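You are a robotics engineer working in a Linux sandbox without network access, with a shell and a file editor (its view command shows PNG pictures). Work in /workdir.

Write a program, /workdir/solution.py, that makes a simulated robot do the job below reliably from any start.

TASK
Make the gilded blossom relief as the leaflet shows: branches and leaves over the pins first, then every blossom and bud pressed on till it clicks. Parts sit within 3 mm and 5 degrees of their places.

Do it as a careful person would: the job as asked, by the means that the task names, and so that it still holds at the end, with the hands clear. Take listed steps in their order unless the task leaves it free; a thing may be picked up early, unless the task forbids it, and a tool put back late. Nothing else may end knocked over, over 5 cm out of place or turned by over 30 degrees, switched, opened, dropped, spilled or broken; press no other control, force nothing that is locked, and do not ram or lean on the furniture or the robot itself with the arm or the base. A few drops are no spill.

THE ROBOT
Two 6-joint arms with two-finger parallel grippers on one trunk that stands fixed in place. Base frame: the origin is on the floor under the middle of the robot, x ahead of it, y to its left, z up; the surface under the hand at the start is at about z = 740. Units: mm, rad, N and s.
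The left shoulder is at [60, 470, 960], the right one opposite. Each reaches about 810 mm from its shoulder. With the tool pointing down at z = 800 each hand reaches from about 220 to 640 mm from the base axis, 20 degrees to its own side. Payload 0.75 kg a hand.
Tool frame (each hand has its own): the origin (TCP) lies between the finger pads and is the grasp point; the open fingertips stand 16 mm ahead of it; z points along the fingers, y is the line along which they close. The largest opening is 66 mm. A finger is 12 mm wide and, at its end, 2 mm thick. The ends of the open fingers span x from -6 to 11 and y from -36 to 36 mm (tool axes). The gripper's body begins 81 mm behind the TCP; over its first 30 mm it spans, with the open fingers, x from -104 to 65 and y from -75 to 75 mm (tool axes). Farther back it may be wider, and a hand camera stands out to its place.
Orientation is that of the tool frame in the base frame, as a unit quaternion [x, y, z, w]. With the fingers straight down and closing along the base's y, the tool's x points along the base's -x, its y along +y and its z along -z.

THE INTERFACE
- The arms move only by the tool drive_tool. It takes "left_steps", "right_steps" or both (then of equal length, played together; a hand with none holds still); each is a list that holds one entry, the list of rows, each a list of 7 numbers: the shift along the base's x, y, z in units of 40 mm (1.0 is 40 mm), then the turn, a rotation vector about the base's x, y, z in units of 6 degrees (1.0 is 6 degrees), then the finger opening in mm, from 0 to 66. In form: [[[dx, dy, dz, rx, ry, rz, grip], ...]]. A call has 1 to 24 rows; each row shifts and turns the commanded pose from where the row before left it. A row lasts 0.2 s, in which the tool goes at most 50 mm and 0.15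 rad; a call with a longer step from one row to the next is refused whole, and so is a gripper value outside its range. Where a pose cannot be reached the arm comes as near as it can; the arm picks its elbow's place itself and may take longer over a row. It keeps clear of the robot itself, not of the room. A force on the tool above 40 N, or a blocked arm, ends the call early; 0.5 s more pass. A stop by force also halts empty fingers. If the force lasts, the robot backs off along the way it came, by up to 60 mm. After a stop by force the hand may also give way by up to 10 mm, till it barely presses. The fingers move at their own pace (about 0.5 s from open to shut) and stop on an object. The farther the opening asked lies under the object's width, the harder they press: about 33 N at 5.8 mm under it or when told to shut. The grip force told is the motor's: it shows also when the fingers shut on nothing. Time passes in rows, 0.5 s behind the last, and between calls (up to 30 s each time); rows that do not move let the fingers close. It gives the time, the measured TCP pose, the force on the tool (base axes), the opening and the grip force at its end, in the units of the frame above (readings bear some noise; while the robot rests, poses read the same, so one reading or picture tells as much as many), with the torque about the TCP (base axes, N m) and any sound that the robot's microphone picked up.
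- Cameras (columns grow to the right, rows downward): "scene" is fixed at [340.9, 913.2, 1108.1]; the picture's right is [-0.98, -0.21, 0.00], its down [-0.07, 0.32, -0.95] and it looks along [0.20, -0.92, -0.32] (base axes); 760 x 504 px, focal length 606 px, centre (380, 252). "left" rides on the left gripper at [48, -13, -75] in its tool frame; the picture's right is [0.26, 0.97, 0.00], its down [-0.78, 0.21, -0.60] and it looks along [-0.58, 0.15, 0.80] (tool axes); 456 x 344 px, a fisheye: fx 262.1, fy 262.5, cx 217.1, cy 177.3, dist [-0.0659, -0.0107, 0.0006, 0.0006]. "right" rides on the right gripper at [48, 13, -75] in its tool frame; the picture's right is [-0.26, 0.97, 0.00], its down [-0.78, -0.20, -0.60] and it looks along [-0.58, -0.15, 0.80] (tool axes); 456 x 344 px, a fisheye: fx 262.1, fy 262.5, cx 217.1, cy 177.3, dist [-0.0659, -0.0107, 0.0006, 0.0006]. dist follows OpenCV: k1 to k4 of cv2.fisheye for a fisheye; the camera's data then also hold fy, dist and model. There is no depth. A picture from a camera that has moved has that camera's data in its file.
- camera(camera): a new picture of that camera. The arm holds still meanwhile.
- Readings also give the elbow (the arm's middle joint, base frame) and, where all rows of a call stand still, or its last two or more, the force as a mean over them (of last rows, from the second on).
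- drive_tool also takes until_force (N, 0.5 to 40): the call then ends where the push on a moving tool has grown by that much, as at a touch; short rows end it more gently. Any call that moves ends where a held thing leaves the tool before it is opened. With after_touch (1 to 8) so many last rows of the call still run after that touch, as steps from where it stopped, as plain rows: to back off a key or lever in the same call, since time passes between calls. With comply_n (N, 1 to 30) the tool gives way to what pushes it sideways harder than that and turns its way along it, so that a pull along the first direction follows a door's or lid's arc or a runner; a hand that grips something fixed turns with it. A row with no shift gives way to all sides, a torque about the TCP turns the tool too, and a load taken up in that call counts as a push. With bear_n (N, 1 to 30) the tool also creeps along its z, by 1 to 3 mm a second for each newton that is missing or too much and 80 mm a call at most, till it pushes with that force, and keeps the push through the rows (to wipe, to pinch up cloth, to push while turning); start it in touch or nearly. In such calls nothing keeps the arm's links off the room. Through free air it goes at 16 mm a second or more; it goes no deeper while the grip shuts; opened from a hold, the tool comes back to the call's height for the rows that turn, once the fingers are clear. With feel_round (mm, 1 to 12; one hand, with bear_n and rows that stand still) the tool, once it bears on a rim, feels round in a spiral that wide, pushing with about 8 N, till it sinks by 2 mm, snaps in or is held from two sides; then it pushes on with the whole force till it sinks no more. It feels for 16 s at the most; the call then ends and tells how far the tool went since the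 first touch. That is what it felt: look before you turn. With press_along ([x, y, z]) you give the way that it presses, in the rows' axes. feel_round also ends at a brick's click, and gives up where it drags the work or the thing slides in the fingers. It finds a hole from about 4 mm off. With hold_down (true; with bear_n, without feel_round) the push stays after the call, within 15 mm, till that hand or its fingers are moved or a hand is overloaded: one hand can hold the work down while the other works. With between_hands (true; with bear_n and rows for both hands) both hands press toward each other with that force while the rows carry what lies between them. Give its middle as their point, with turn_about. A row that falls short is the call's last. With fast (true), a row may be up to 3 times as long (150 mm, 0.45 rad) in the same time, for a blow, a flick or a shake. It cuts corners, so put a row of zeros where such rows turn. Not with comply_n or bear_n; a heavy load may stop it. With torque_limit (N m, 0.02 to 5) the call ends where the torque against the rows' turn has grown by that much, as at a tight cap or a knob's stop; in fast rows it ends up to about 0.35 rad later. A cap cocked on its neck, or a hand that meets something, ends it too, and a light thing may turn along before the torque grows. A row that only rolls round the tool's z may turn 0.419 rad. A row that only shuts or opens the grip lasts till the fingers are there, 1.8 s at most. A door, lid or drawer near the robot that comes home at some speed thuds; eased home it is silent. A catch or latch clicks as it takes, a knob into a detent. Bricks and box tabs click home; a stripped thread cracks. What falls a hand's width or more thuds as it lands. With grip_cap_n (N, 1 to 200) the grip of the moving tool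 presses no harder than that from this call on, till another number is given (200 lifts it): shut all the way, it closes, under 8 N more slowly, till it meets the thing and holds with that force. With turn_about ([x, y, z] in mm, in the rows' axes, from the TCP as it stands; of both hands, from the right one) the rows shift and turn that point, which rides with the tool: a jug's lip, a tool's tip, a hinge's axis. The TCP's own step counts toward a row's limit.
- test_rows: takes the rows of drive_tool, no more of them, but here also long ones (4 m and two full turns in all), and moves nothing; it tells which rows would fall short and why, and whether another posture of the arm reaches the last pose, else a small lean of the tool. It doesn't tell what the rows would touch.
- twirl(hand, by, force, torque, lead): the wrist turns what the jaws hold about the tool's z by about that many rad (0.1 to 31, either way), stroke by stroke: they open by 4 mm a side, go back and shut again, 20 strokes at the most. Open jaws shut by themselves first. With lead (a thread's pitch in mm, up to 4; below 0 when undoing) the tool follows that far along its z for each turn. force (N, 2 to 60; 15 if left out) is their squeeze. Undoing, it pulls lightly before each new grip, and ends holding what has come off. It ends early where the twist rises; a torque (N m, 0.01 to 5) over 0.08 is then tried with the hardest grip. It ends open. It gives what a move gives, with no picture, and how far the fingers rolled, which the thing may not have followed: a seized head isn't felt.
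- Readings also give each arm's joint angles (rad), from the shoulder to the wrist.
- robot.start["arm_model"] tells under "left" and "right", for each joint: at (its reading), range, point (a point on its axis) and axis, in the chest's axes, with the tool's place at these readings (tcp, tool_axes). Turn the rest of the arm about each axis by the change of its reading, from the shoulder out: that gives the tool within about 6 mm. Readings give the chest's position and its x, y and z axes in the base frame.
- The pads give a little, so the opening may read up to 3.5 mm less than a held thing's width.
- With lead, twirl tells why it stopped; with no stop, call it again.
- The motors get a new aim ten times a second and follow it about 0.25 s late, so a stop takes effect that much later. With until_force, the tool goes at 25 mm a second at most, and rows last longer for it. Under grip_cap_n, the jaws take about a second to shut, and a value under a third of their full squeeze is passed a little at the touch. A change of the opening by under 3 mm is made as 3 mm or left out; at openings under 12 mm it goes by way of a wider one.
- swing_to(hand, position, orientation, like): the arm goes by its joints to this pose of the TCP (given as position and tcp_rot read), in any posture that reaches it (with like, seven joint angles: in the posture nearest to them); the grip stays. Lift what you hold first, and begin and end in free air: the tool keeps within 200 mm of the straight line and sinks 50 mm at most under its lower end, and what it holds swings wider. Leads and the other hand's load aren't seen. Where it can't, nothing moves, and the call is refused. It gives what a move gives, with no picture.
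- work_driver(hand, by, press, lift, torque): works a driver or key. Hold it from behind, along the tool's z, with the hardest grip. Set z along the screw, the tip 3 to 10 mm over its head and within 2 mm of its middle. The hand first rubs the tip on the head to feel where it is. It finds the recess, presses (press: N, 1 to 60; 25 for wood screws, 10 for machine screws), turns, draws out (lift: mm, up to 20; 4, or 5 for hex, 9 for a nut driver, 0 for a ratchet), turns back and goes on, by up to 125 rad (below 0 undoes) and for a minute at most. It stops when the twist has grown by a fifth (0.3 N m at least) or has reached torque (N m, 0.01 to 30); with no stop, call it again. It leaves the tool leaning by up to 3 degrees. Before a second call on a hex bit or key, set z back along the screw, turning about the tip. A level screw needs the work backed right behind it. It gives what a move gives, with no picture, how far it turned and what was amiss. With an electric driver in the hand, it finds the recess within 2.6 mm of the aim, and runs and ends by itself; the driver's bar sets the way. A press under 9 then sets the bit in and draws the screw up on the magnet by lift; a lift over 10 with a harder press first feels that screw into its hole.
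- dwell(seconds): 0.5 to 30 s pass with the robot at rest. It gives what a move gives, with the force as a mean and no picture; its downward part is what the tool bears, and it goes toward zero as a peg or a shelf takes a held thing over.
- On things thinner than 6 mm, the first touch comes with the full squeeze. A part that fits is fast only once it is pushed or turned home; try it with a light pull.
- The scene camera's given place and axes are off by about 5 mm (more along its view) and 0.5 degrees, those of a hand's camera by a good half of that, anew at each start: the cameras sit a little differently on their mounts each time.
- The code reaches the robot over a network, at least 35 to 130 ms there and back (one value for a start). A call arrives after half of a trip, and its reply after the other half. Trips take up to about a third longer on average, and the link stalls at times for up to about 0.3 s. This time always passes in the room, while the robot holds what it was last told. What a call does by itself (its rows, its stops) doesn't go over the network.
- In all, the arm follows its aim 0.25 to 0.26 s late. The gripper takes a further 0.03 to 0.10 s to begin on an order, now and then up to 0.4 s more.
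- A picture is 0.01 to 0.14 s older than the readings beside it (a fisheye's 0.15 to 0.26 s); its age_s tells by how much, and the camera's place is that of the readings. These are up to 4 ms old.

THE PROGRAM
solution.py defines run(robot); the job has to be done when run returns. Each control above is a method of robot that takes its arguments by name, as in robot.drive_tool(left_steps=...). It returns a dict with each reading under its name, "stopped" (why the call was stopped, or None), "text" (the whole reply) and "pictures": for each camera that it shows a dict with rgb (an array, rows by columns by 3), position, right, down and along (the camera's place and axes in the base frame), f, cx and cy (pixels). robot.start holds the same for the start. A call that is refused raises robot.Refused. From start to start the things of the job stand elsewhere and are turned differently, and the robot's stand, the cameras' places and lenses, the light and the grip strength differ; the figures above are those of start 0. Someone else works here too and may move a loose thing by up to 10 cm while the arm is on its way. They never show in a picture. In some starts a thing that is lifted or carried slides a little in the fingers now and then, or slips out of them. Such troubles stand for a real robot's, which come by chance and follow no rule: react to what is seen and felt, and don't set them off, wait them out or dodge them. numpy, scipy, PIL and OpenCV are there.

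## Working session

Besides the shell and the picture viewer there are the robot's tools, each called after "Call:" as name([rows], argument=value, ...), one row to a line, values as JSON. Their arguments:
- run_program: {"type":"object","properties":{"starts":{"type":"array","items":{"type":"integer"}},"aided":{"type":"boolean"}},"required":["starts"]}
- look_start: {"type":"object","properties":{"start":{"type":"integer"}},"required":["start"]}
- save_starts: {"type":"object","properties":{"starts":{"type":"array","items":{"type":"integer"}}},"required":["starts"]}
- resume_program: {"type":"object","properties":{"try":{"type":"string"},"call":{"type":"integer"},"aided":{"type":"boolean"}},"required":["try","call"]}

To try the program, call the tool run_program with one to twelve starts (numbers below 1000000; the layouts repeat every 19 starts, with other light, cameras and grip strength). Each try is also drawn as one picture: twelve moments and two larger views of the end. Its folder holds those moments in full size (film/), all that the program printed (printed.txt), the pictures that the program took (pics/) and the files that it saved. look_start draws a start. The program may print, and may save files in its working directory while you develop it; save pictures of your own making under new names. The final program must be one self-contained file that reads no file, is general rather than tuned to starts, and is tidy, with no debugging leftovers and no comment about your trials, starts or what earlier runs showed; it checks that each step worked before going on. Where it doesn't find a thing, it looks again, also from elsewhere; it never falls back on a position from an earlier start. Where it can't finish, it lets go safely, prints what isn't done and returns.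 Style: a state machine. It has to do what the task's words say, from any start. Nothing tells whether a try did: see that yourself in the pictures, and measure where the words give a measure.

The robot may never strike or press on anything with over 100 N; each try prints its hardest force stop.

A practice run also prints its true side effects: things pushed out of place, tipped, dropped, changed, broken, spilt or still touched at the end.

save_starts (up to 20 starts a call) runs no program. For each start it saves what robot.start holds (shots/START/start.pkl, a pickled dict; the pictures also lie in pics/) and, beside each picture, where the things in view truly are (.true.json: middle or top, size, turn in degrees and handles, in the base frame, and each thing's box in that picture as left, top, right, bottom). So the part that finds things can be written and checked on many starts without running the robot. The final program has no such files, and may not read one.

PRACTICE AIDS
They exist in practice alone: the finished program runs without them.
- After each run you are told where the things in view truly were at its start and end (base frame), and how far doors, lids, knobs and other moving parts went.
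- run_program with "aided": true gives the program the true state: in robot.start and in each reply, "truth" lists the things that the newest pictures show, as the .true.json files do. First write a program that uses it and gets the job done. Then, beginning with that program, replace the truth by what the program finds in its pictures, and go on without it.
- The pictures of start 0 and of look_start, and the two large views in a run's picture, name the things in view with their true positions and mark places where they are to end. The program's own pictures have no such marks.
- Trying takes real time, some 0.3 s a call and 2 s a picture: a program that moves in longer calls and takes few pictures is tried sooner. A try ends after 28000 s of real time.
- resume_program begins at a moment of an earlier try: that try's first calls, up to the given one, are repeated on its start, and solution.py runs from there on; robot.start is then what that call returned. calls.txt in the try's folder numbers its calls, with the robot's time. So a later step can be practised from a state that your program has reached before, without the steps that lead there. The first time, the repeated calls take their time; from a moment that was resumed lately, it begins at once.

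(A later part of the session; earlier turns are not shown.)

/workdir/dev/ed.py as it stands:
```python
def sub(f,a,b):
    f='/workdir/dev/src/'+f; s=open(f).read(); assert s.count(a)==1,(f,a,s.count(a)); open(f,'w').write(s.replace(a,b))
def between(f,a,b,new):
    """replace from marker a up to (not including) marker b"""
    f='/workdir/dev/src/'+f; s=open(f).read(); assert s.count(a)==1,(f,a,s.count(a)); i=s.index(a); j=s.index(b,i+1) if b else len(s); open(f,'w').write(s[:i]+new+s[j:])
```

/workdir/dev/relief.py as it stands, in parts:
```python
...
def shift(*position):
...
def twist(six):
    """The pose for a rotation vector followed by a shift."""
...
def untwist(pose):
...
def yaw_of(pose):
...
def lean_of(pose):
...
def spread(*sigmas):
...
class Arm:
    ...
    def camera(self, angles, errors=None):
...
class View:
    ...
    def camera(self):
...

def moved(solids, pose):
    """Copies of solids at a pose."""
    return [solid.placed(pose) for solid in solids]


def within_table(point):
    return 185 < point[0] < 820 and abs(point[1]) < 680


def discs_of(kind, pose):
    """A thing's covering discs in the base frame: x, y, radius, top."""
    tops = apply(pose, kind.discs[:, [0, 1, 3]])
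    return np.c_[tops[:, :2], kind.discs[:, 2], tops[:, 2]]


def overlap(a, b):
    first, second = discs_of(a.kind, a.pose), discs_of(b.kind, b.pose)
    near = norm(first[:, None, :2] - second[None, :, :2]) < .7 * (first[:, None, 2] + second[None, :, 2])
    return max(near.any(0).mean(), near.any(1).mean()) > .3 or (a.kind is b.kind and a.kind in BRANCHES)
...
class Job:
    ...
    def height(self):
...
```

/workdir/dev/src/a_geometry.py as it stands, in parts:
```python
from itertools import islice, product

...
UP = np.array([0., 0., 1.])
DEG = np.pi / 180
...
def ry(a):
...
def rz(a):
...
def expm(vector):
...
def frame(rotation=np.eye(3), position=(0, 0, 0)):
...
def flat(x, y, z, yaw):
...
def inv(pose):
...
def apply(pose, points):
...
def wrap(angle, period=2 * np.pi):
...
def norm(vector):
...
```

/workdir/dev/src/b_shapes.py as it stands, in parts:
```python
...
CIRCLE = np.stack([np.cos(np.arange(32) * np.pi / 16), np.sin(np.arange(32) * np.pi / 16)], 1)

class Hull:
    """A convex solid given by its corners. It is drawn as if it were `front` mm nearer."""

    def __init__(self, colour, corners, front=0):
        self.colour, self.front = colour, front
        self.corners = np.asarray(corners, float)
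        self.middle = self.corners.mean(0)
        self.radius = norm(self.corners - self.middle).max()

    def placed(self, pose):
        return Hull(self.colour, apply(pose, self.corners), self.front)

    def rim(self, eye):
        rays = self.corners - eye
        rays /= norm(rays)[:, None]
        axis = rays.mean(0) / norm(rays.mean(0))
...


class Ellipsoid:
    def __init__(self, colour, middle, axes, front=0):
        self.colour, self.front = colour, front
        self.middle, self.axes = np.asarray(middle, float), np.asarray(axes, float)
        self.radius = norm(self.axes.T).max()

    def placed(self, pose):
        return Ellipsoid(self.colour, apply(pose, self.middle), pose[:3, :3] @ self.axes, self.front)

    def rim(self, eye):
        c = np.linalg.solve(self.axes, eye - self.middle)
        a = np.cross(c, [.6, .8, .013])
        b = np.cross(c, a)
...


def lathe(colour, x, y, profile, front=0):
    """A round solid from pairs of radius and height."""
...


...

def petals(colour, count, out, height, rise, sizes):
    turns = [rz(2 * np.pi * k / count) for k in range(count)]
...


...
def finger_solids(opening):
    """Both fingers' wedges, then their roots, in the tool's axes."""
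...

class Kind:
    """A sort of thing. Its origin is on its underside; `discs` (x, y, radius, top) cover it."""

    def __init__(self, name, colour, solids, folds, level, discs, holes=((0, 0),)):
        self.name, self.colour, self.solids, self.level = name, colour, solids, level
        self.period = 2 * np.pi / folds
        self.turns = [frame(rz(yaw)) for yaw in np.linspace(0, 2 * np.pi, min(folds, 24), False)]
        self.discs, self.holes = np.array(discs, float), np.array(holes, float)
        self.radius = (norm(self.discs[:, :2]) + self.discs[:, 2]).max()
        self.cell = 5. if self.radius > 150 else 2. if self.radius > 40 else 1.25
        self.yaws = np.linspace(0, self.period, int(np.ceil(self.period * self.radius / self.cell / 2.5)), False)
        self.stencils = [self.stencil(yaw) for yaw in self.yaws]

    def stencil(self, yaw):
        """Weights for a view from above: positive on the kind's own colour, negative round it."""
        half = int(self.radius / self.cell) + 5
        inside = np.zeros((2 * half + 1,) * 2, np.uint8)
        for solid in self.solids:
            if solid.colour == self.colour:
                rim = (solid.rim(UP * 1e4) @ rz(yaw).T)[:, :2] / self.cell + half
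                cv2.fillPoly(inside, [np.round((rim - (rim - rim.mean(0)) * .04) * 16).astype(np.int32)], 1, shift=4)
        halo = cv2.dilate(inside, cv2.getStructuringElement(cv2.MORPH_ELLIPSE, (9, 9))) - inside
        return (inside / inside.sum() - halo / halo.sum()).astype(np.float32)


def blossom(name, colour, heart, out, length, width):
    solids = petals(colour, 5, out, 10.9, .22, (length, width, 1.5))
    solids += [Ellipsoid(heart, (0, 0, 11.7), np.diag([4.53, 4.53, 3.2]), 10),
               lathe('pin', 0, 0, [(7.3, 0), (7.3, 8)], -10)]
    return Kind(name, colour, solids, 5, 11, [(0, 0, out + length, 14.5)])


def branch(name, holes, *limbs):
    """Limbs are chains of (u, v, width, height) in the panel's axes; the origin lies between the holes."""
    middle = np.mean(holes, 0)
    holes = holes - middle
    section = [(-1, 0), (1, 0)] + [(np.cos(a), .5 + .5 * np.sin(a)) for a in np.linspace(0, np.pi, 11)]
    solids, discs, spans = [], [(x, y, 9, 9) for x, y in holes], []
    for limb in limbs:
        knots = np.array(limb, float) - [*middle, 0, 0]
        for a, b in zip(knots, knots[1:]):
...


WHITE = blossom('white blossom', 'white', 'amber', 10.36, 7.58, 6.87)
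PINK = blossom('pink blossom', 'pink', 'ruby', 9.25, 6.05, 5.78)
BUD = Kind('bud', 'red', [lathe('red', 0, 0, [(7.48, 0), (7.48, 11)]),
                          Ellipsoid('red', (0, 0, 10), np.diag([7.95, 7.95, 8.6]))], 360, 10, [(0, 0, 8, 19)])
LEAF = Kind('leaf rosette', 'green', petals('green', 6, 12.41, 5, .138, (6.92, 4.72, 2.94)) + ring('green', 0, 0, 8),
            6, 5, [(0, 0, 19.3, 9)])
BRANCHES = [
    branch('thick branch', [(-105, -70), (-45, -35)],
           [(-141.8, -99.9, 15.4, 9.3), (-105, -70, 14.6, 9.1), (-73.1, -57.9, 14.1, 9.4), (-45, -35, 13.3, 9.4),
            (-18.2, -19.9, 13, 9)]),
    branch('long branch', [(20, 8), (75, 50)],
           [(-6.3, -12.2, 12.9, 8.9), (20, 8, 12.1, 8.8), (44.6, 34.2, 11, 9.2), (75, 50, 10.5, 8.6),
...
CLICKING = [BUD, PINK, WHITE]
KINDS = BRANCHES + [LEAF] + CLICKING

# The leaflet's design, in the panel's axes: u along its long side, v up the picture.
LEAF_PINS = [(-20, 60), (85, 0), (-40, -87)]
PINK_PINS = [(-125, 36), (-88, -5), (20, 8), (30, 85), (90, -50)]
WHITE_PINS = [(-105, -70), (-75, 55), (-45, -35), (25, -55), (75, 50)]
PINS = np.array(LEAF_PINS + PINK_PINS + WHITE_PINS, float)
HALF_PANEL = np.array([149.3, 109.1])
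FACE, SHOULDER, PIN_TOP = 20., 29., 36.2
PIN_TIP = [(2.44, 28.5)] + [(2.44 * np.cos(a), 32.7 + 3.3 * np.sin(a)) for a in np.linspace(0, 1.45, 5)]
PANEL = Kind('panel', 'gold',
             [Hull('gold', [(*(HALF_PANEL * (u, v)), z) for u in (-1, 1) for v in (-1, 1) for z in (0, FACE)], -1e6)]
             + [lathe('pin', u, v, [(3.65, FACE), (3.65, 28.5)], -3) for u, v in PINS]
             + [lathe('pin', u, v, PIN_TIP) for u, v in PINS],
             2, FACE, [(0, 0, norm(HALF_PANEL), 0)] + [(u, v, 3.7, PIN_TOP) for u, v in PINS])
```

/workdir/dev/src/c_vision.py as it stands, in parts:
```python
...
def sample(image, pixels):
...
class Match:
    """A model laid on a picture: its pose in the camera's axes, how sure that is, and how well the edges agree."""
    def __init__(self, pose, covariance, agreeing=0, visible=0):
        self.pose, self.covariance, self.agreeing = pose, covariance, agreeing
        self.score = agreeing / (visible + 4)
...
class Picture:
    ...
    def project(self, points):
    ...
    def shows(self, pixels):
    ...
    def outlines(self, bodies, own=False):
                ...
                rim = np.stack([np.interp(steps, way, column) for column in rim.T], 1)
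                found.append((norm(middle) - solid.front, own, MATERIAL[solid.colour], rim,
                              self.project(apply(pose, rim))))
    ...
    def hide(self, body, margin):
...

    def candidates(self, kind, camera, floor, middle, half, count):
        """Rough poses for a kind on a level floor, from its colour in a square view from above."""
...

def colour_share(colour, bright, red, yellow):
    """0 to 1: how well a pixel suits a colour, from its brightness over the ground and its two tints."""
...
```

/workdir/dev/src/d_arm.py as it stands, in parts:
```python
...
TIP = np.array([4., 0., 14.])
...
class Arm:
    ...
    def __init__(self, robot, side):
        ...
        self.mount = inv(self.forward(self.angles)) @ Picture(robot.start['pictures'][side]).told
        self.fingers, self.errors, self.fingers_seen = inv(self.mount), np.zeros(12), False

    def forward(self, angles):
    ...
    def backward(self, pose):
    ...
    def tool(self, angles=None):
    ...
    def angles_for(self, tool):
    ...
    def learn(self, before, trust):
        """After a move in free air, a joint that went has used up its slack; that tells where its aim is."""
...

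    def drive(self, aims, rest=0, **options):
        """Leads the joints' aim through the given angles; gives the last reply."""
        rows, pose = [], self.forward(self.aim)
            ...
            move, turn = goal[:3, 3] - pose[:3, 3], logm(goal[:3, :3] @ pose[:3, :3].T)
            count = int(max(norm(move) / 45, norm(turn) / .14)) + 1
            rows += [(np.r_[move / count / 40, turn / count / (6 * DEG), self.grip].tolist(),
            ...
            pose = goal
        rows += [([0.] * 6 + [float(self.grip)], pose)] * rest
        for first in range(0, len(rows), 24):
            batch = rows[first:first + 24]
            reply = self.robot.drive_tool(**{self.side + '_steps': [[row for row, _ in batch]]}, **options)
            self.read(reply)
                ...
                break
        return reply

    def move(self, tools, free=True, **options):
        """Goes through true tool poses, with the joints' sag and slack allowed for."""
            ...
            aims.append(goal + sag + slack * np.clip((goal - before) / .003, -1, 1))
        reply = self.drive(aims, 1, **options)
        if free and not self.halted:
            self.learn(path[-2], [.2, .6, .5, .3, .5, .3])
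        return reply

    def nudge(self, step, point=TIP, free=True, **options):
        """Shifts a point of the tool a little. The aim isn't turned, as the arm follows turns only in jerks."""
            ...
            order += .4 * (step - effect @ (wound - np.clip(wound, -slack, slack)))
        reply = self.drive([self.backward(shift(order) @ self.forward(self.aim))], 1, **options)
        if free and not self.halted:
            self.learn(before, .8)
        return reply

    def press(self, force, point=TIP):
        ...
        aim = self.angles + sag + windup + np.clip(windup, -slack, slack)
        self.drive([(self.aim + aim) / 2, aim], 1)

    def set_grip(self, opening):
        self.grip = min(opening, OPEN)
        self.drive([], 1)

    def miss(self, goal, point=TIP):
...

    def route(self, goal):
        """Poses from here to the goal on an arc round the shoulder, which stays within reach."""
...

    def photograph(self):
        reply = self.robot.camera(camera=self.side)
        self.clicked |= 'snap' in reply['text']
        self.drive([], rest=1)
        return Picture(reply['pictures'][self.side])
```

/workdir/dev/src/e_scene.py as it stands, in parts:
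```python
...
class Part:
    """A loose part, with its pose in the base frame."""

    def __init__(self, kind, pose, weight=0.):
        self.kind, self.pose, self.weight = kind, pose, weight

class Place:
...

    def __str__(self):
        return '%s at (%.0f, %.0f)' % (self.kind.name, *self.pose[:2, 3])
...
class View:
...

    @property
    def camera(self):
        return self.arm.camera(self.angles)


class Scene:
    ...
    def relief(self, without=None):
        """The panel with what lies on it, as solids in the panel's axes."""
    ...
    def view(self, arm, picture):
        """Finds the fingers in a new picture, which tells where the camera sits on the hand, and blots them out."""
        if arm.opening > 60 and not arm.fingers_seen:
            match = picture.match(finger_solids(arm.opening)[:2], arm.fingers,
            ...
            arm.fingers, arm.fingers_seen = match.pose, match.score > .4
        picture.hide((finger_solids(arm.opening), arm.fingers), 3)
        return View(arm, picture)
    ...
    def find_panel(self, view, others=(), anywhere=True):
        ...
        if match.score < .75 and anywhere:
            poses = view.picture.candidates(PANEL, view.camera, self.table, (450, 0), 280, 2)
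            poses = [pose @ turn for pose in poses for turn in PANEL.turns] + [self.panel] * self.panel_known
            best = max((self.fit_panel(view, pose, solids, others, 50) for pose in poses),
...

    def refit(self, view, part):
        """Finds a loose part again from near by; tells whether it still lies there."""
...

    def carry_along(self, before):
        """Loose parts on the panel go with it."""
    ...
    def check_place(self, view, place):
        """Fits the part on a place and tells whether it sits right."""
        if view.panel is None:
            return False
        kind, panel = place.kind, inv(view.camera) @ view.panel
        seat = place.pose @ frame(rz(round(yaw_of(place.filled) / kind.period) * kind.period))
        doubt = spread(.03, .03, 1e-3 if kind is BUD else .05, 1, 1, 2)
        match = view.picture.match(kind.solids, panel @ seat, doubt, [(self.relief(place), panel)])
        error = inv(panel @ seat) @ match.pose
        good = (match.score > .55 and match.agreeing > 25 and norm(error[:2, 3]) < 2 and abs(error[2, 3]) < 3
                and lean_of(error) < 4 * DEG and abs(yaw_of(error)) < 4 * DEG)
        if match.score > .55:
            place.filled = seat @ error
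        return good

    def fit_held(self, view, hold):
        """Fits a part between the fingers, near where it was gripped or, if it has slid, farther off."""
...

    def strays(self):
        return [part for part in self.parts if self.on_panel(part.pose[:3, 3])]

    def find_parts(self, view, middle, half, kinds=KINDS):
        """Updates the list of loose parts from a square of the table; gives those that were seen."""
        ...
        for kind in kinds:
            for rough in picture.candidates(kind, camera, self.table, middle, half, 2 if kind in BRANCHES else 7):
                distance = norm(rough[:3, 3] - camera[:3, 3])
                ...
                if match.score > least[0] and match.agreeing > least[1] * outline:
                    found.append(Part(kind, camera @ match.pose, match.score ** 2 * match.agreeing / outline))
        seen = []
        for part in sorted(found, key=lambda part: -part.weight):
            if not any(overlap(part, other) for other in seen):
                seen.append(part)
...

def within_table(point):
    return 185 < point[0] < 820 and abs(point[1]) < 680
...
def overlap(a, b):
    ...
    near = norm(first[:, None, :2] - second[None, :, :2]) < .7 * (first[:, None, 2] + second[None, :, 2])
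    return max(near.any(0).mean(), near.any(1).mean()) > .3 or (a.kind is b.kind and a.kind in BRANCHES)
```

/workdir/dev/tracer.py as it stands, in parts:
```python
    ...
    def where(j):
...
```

```bash
cd /workdir/dev; grep -A8 "^PRESS_HOME" ../runs/023_start6/trace.txt | cut -c1-250; grep -B9 "^PRESS_HOME" ../runs/023_start6/trace.txt | cut -c1-420 | head -9; cp -r src src_023; python3 - <<'E'
from ed import *
f='a_geometry.py'
sub(f,"from itertools import islice, product","from functools import cache\nfrom itertools import islice, product")
f='b_shapes.py'
between(f,"class Hull:","    def rim(self, eye):\n        rays",'''class Hull:
    """A convex solid given by its corners. Among others it is drawn as if it lay `lift` mm higher."""

    def __init__(self, colour, corners, lift=0):
        self.colour, self.corners = colour, np.asarray(corners, float)
        self.middle = self.corners.mean(0)
        self.radius = norm(self.corners - self.middle).max()
        self.key = self.middle + lift * UP

    def placed(self, pose):
        solid = Hull(self.colour, apply(pose, self.corners))
        solid.key = apply(pose, self.key)
        return solid

''')
between(f,"class Ellipsoid:","    def rim(self, eye):\n        c =",'''class Ellipsoid:
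    def __init__(self, colour, middle, axes, lift=0):
        self.colour, self.middle, self.axes = colour, np.asarray(middle, float), np.asarray(axes, float)
        self.radius = norm(self.axes.T).max()
        self.key = self.middle + lift * UP

    def placed(self, pose):
        solid = Ellipsoid(self.colour, apply(pose, self.middle), pose[:3, :3] @ self.axes)
        solid.key = apply(pose, self.key)
        return solid

''')
between(f,"def lathe(","def petals(",'''def moved(solids, pose):
    return [solid.placed(pose) for solid in solids]


def lathe(colour, x, y, profile, lift=0):
    """A round solid from pairs of radius and height."""
    return Hull(colour, [(x + r * c, y + r * s, z) for r, z in profile for c, s in CIRCLE], lift)


def hole(x, y, radius, height, lift):
    return lathe('pin', x, y, [(radius, height), (radius, height + .02)], lift)


def ring(colour, x, y, radius):
    return [lathe(colour, x, y, [(radius, 0), (radius, 9)]), hole(x, y, 4.2, 9, 18), hole(x, y, 4.2, 0, -18)]


''')
between(f,"class Kind:","def branch(",'''class Kind:
    """A sort of thing. Its origin is on its underside; `discs` (x, y, radius, top) cover it."""

    def __init__(self, name, colour, solids, folds, level, discs, holes=((0, 0),)):
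        self.name, self.colour, self.solids, self.level, self.upright = name, colour, solids, level, self
        self.period = 2 * np.pi / folds
        self.turns = [frame(rz(yaw)) for yaw in np.linspace(0, 2 * np.pi, min(folds, 24), False)]
        self.discs, self.holes = np.array(discs, float), np.array(holes, float)
        self.skin = np.vstack([solid.rim(solid.middle + eye) for solid in solids for eye in np.eye(3) * 1e4])
        self.radius = norm(self.skin[:, :2]).max()
        self.cell = 5. if self.radius > 150 else 2. if self.radius > 40 else 1.25
        self.yaws = np.linspace(0, self.period, int(np.ceil(self.period * self.radius / self.cell / 2.5)), False)

    @cache
    def stencils(self, eye):
        """For each yaw, weights on a level grid as seen from the eye: positive on the kind's colour, negative round it."""
        half, eye, stencils = int(1.1 * self.radius / self.cell) + 7, np.array(eye), []
        for yaw in self.yaws:
            inside = np.zeros((2 * half + 1,) * 2, np.uint8)
            for solid in self.solids:
                if solid.colour == self.colour:
                    rays = solid.rim(eye @ rz(yaw)) @ rz(yaw).T - eye
                    rim = (eye + rays * (self.level - eye[2]) / rays[:, 2:])[:, :2] / self.cell + half
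                    cv2.fillPoly(inside, [np.round((rim - (rim - rim.mean(0)) * .04) * 16).astype(np.int32)], 1, shift=4)
            halo = cv2.dilate(inside, cv2.getStructuringElement(cv2.MORPH_ELLIPSE, (9, 9))) - inside
            stencils.append((inside / inside.sum() - halo / halo.sum()).astype(np.float32))
        return stencils


class Tumbled(Kind):
    """A kind as it lies after a fall; `attitude` is the upright kind's pose in its axes."""

    def __init__(self, upright, rotation):
        turned = upright.skin @ rotation.T
        self.attitude = frame(rotation, (*-rotation[:2, 2] * upright.level, -turned[:, 2].min()))
        middles = apply(self.attitude, upright.discs[:, [0, 1, 3]] * (1, 1, .5))
        radii = np.hypot(upright.discs[:, 2], upright.discs[:, 3] / 2)
        discs = np.c_[middles[:, :2], radii, np.minimum(middles[:, 2] + radii, np.ptp(turned[:, 2]))]
        super().__init__('tumbled ' + upright.name, upright.colour, moved(upright.solids, self.attitude), 1,
                         np.ptp(turned[:, 2]) / 2, discs)
        self.upright = upright


def blossom(name, colour, heart, out, length, width):
    solids = petals(colour, 5, out, 10.9, .22, (length, width, 1.5))
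    solids += [Ellipsoid(heart, (0, 0, 11.7), np.diag([4.53, 4.53, 3.2]), 14),
               lathe('pin', 0, 0, [(7.3, 0), (7.3, 8)], -14)]
    return Kind(name, colour, solids, 5, 11, [(0, 0, out + length, 14.5)])


''')
sub(f,"""BUD = Kind('bud', 'red', [lathe('red', 0, 0, [(7.48, 0), (7.48, 11)]),
""","""BUD = Kind('bud', 'red', [lathe('red', 0, 0, [(7.48, 0), (7.48, 11)]), hole(0, 0, 2.8, 0, -20),
""")
sub(f,"[(3.65, FACE), (3.65, 28.5)], -3)","[(3.65, FACE), (3.65, 28.5)], -4)")
sub(f,"KINDS = BRANCHES + [LEAF] + CLICKING\n",'''KINDS = BRANCHES + [LEAF] + CLICKING


@cache
def attitudes(kind):
    """A kind turned over in steps, a branch about its length."""
    if kind in BRANCHES:
        length = np.r_[kind.spans[0][0][:2] / norm(kind.spans[0][0][:2]), 0]
        turns = [expm(length * angle) for angle in np.arange(1, 8) * np.pi / 4]
    else:
        spins = [0] if kind is BUD else [0, kind.period / 2]
        turns = [ry(lean * DEG) @ rz(spin) for lean in (30, 60, 90, 120, 150) for spin in spins] + [ry(np.pi)]
    return [kind] + [Tumbled(kind, turn) for turn in turns]

''')
f='c_vision.py'
sub(f,"found.append((norm(middle) - solid.front, own,","found.append((norm(solid.key - eye), own,")
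between(f,"    def candidates(","def colour_share(",'''    def candidates(self, kind, camera, floor, middle, half, count, aslant=False):
        """Scores and rough poses for a kind on a level floor, from its colour in a square of the floor.

        Aslant, the kind's height is allowed for, and one spot may give several yaws."""
        ticks = np.arange(-half - kind.radius, half + kind.radius, kind.cell)
        grid = np.stack([*np.meshgrid(ticks + middle[0], ticks + middle[1]),
                         np.full((len(ticks),) * 2, floor + kind.level)], -1)
        pixels = self.project(apply(inv(camera), grid))
        seen = self.shows(pixels)
        if seen.sum() < 50:
            return []
        view = sample(self.shades, pixels)
        bright = np.where(seen, view[..., 0], np.median(view[seen][:, 0]))
        ground = cv2.medianBlur((bright * 70).astype(np.uint8), int(32 / kind.cell) * 2 + 1) / np.float32(70)
        share = colour_share(kind.colour, bright - ground, view[..., 1], view[..., 2] / .7)
        stencils = kind.stencils(camera[:3, 3] - (*middle[:2], floor)) if aslant else kind.plans
        share = np.pad(np.where(seen, share, .4).astype(np.float32), len(stencils[0]) // 2, 'edge')
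        scores = np.array([cv2.matchTemplate(share, stencil, cv2.TM_CCORR) for stencil in stencils])
        found = []
        while len(found) < count and scores.max() > .2:
            turn, row, column = np.unravel_index(scores.argmax(), scores.shape)
            found.append((scores.max(), flat(*grid[row, column, :2], floor, kind.yaws[turn])))
            for alike in np.flatnonzero(abs(wrap(kind.yaws - kind.yaws[turn])) < (.7 if aslant else 4)):
                scores[alike][norm(grid - grid[row, column]) < 25] = 0
        return found


''')
f='b_shapes.py'
sub(f,"    @cache\n    def stencils(self, eye):","    @cached_property\n    def plans(self):\n        return self.stencils(1e4 * UP)\n\n    def stencils(self, eye):")
sub(f,"half, eye, stencils = int(1.1 * self.radius / self.cell) + 7, np.array(eye), []","half, stencils = int(1.1 * self.radius / self.cell) + 7, []")
sub('a_geometry.py',"import cache\n","import cache, cached_property\n")
E
```

```text
PRESS_HOME #1457 t1538 sb3
   #1466 drive_tool None ['heard: snap']
    P8[3 5 15]!
CHECK #1468 t1551 sb3
  v205 check bud at (-20, 60) True 0.93 82 [2.5 2.1 -0.0 0.3 0.5 -0.8]
CHOOSE #1471 t1553 sb0
INSPECT #1471 t1553 sb0
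  v206 check bent branch at (58, -52) False 0.00 0 [0.0 0.0 0.0 0.0 0.0 0.0]
  v206 check leaf rosette at (85, 0) False 0.00 0 [-0.0 -0.0 0.0 0.0 0.0 0.0]
INSERT #1431 t1512 sb3
FASTEN #1443 t1525 sb3
  v202 held 0.86 43 w13.4 [-1.6 1.4 0.0 0.4 0.3 0.0]
  v202 panel True 0.68 544 [347.7 -32.1 740.1 -87.4] [-0.1 -0.2 -0.0 0.3 -1.3 0.1] 
    [-1.6 -1.4 38.9] [-1.5 -1.3 38.9] [-1.3 -1.2 39.0] [-0.7 -1.1 39.1]F3 [0.3 -0.0 37.7]F2 [-0.6 -0.2 36.0]F1 [-0.9 0.1 34.9]F3 [-1.0 0.0 34.6]F9 [-1.1 0.0 34.5]F5 [-0.8 0.0 34.5]F9 [-1.2 -0.5 30.8]F8 P7[-1.1 -0.4 30.3][5 5 9] P12[-1.5 -0.3 30.1][5 5 12] P17[-1.8 -0.2 30.0][9 10 16] P22[-1.9 -0.1 30.0][9 9 19] P27[-2.5 -0.2 29.9][10 11 20]
    end[-2.1 -0.2 30.4]
CHECK #1454 t1536 sb3
  v203 panel True 0.74 856 [348.3 -32.5 740.1 -87.5] [-0.1 0.0 -0.1 0.3 0.2 0.1] 
  v203 check bud at (-20, 60) True 0.82 73 [0.5 1.5 -0.0 0.8 0.2 0.7]
```

```bash
cd /workdir/dev; grep -c "class Tumbled" src/b_shapes.py; grep -c "aslant" src/c_vision.py; python3 - <<'E'
from ed import *
f='d_arm.py'
sub(f,"self.fingers, self.errors, self.fingers_seen = inv(self.mount), np.zeros(12), False","self.fingers, self.errors, self.finger_fits = inv(self.mount), np.zeros(12), []")
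sub(f,'''    def drive(self, aims, rest=0, **options):
        """Leads the joints' aim through the given angles; gives the last reply."""''','''    def drive(self, aims, pace=45):
        """Leads the joints' aim through the given angles, by at most `pace` mm in a row, and rests."""''')
sub(f,"count = int(max(norm(move) / 45, norm(turn) / .14)) + 1","count = int(max(norm(move) / pace, norm(turn) / .14)) + 1")
sub(f,"rows += [([0.] * 6 + [float(self.grip)], pose)] * rest","rows.append(([0.] * 6 + [float(self.grip)], pose))")
sub(f,"[[row for row, _ in batch]]}, **options)","[[row for row, _ in batch]]})")
sub(f,"                break\n        return reply\n","                break\n")
sub(f,"def move(self, tools, free=True, **options):","def move(self, tools, pace=45, free=True):")
sub(f,"        reply = self.drive(aims, 1, **options)\n","        self.drive(aims, pace)\n")
sub(f,"[.2, .6, .5, .3, .5, .3])\n        return reply\n","[.2, .6, .5, .3, .5, .3])\n")
sub(f,"def nudge(self, step, point=TIP, free=True, **options):","def nudge(self, step, point=TIP, free=True):")
sub(f,"reply = self.drive([self.backward(shift(order) @ self.forward(self.aim))], 1, **options)","self.drive([self.backward(shift(order) @ self.forward(self.aim))], 5)")
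sub(f,"self.learn(before, .8)\n        return reply\n","self.learn(before, .8)\n")
sub(f,"self.drive([(self.aim + aim) / 2, aim], 1)","self.drive([(self.aim + aim) / 2, aim])")
sub(f,"        self.drive([], 1)\n","        self.drive([])\n")
sub(f,"self.drive([], rest=1)","self.drive([])")
between(f,"    def route(","    def photograph(",'''    def route(self, goal, points):
        """Poses on the joints' straight way to a goal, lifted so that the given points of the tool don't dip."""
        start, end = self.angles, self.angles_for(goal)
        tools = [self.tool(angles) for angles in np.linspace(start, end, int(abs(end - start).max() / .08) + 2)]
        lows = np.array([apply(tool, points)[:, 2].min() for tool in tools])
        lifts = np.maximum(np.linspace(lows[0], lows[-1], len(lows)) - lows, 0)
        return [shift(0, 0, lift) @ tool for lift, tool in zip(lifts, tools)][1:]

''')
f='e_scene.py'
between(f,"        if arm.opening > 60 and not arm.fingers_seen:","        picture.hide(",'''        if arm.opening > 60 and len(arm.finger_fits) < 7:
            match = picture.match(finger_solids(arm.opening)[:2], inv(arm.mount), spread([.007] * 3, [3] * 3), widest=16)
            arm.finger_fits.append(untwist(arm.mount @ match.pose))
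            arm.fingers = inv(arm.mount) @ twist(np.median(arm.finger_fits, 0))
''')
sub(f,"poses = view.picture.candidates(PANEL, view.camera, self.table, (450, 0), 280, 2)\n            poses = [pose @ turn for pose in poses for turn in PANEL.turns]","found = view.picture.candidates(PANEL, view.camera, self.table, (450, 0), 280, 2)\n            poses = [pose @ turn for _, pose in found for turn in PANEL.turns]")
sub(f,"for rough in picture.candidates(","for _, rough in picture.candidates(")
between(f,"def moved(","def within_table","")
between(f,"    def refit(","    def carry_along(",'''    def things(self, camera, without=None):
        """The panel and the loose parts, as bodies in a camera's axes."""
        return [(self.relief(), inv(camera) @ self.panel)] + [(part.kind.solids, inv(camera) @ part.pose)
                                                              for part in self.parts if part is not without]

    def refit(self, view, part):
        """Finds a loose part again from near by; tells whether it still lies there."""
        kind, others = part.kind, self.things(view.camera, part)
        lean = .004 if kind is kind.upright else .06
        for turn in [0, .33, -.33] if kind in (LEAF, PINK, WHITE) else [0]:
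            match = self.fit_part(view, kind, part.pose @ frame(rz(turn * kind.period)), others, lean, 16)
            if match.score > (.55 if part.known else .75):
                part.pose, part.known = self.grounded(view, kind, view.camera @ match.pose), True
                return True
        return False

    def grounded(self, view, kind, pose):
        """A fit's depth is unsure, so a tumbled part near the floor is slid along the line of sight till it rests there."""
        points = apply(pose, kind.skin)
        gap = (points[:, 2] - self.table - FACE * self.on_panel(points, -3)).min()
        if kind is kind.upright or not -10 < gap < 3.5:
            return pose
        ray = pose[:3, 3] - view.camera[:3, 3]
        return shift(-gap * ray / ray[2]) @ pose

    def find_fallen(self, view, kind, middle, half):
        """Matches for a part that may lie any way up, on the table or the panel, the best first."""
        picture, camera, guesses = view.picture, view.camera, []
        others = self.things(camera)
        for solids, pose in others:
            picture.hide(([solid for solid in solids if solid.colour == kind.colour], pose), 1)
        for lying, raised in product(attitudes(kind), (False, True)):
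            if self.on_panel(np.r_[middle[:2], 0], half * (1 if raised else -1)) == raised:
                found = picture.candidates(lying, camera, self.table + raised * (FACE + 3), middle, half, 4, True)
                guesses += [(score, pose @ lying.attitude) for score, pose in found
                            if self.on_panel(pose[:3, 3], 15 if raised else -15) == raised and within_table(pose[:3, 3])]
        lean = .15 if kind in BRANCHES else .3
        matches = []
        for _, pose in sorted(guesses, key=lambda guess: -guess[0])[:30]:
            middle = shift(0, 0, kind.level)
            match = picture.match(moved(kind.solids, inv(middle)), inv(camera) @ pose @ middle,
                                  spread([lean] * 3, [5] * 3), others, 10)
            matches.append(Match(match.pose @ inv(middle), match.covariance, match.agreeing, match.visible))
        return sorted(matches, key=lambda match: -match.merit)

    def add_fallen(self, view, kind, match):
        pose = view.camera @ match.pose
        if lean_of(pose) < 12 * DEG and pose[2, 3] < self.table + 5:
            part = Part(kind, flat(*pose[:2, 3], self.table, yaw_of(pose)), True)
        else:
            tumbled = Tumbled(kind, pose[:3, :3])
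            part = Part(tumbled, self.grounded(view, tumbled, pose @ inv(tumbled.attitude)), True)
        self.parts.append(part)

''')
sub(f,'''    """A loose part, with its pose in the base frame."""

    def __init__(self, kind, pose, weight=0.):
        self.kind, self.pose, self.weight = kind, pose, weight''','''    """A loose part with its pose in the base frame. It is `known` once it has been seen from near by."""

    def __init__(self, kind, pose, known=False):
        self.kind, self.pose, self.known = kind, pose, known''')
sub(f,"found.append(Part(kind, camera @ match.pose, match.score ** 2 * match.agreeing / outline))\n        seen = []\n        for part in sorted(found, key=lambda part: -part.weight):\n            if not any(overlap(part, other) for other in seen):",
"found.append((match.score * match.merit / outline, Part(kind, camera @ match.pose)))\n        seen = []\n        for _, part in sorted(found, key=lambda pair: -pair[0]):\n            if not any(overlap(part, other) for other in seen + self.tumbled()):")
between(f,"    def strays(","    def find_parts(",'''    def tumbled(self):
        return [part for part in self.parts if part.kind is not part.kind.upright]

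''')
sub(f,"or (a.kind is b.kind and a.kind in BRANCHES)","or (a.kind.upright is b.kind.upright in BRANCHES)")
between(f,"        kind, panel = place.kind, inv(view.camera) @ view.panel","    def fit_held(",'''        kind, panel = place.kind, inv(view.camera) @ view.panel
        seat = place.pose @ frame(rz(round(yaw_of(place.filled) / kind.period) * kind.period))
        doubt = spread(.03, .03, 1e-3 if kind is BUD else .05, 1, 1, 2)
        match = view.picture.match(kind.solids, panel @ seat, doubt, [(self.relief(place), panel)])
        error = inv(panel @ seat) @ match.pose
        if (match.score < .55 or match.agreeing < 25 or norm(error[:2, 3]) > 2.5 or abs(error[2, 3]) > 3
                or lean_of(error) > 4 * DEG):
            return False
        place.filled = seat @ frame(rz(yaw_of(error) * (kind not in BRANCHES)))
        return True

''')
sub(f,'''"""Fits the part on a place and tells whether it sits right."""''','''"""Fits the part on a place and tells whether it sits down on its pins; its turn is noted."""''')
sub(f,'''    def __str__(self):''','''    @property
    def skew(self):
        return wrap(yaw_of(self.filled), self.kind.period)

    def __str__(self):''')
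sub('c_vision.py',"self.pose, self.covariance, self.agreeing = pose, covariance, agreeing","self.pose, self.covariance, self.agreeing, self.visible = pose, covariance, agreeing, visible")
sub('b_shapes.py',"        self.period = 2 * np.pi / folds\n","        self.period, self.attitude = 2 * np.pi / folds, np.eye(4)\n")
between('b_shapes.py',"        turned = upright.skin @ rotation.T","def blossom(",'''        heights = upright.skin @ rotation[2]
        attitude = frame(rotation, (*-rotation[:2, 2] * upright.level, -heights.min()))
        middles = apply(attitude, upright.discs[:, [0, 1, 3]] * (1, 1, .5))
        radii = np.hypot(upright.discs[:, 2], upright.discs[:, 3] / 2)
        discs = np.c_[middles[:, :2], radii, np.minimum(middles[:, 2] + radii, np.ptp(heights))]
        super().__init__('tumbled ' + upright.name, upright.colour, moved(upright.solids, attitude), 1,
                         np.ptp(heights) / 2, discs)
        self.upright, self.attitude = upright, attitude


''')
E
```

```text
1
3
```

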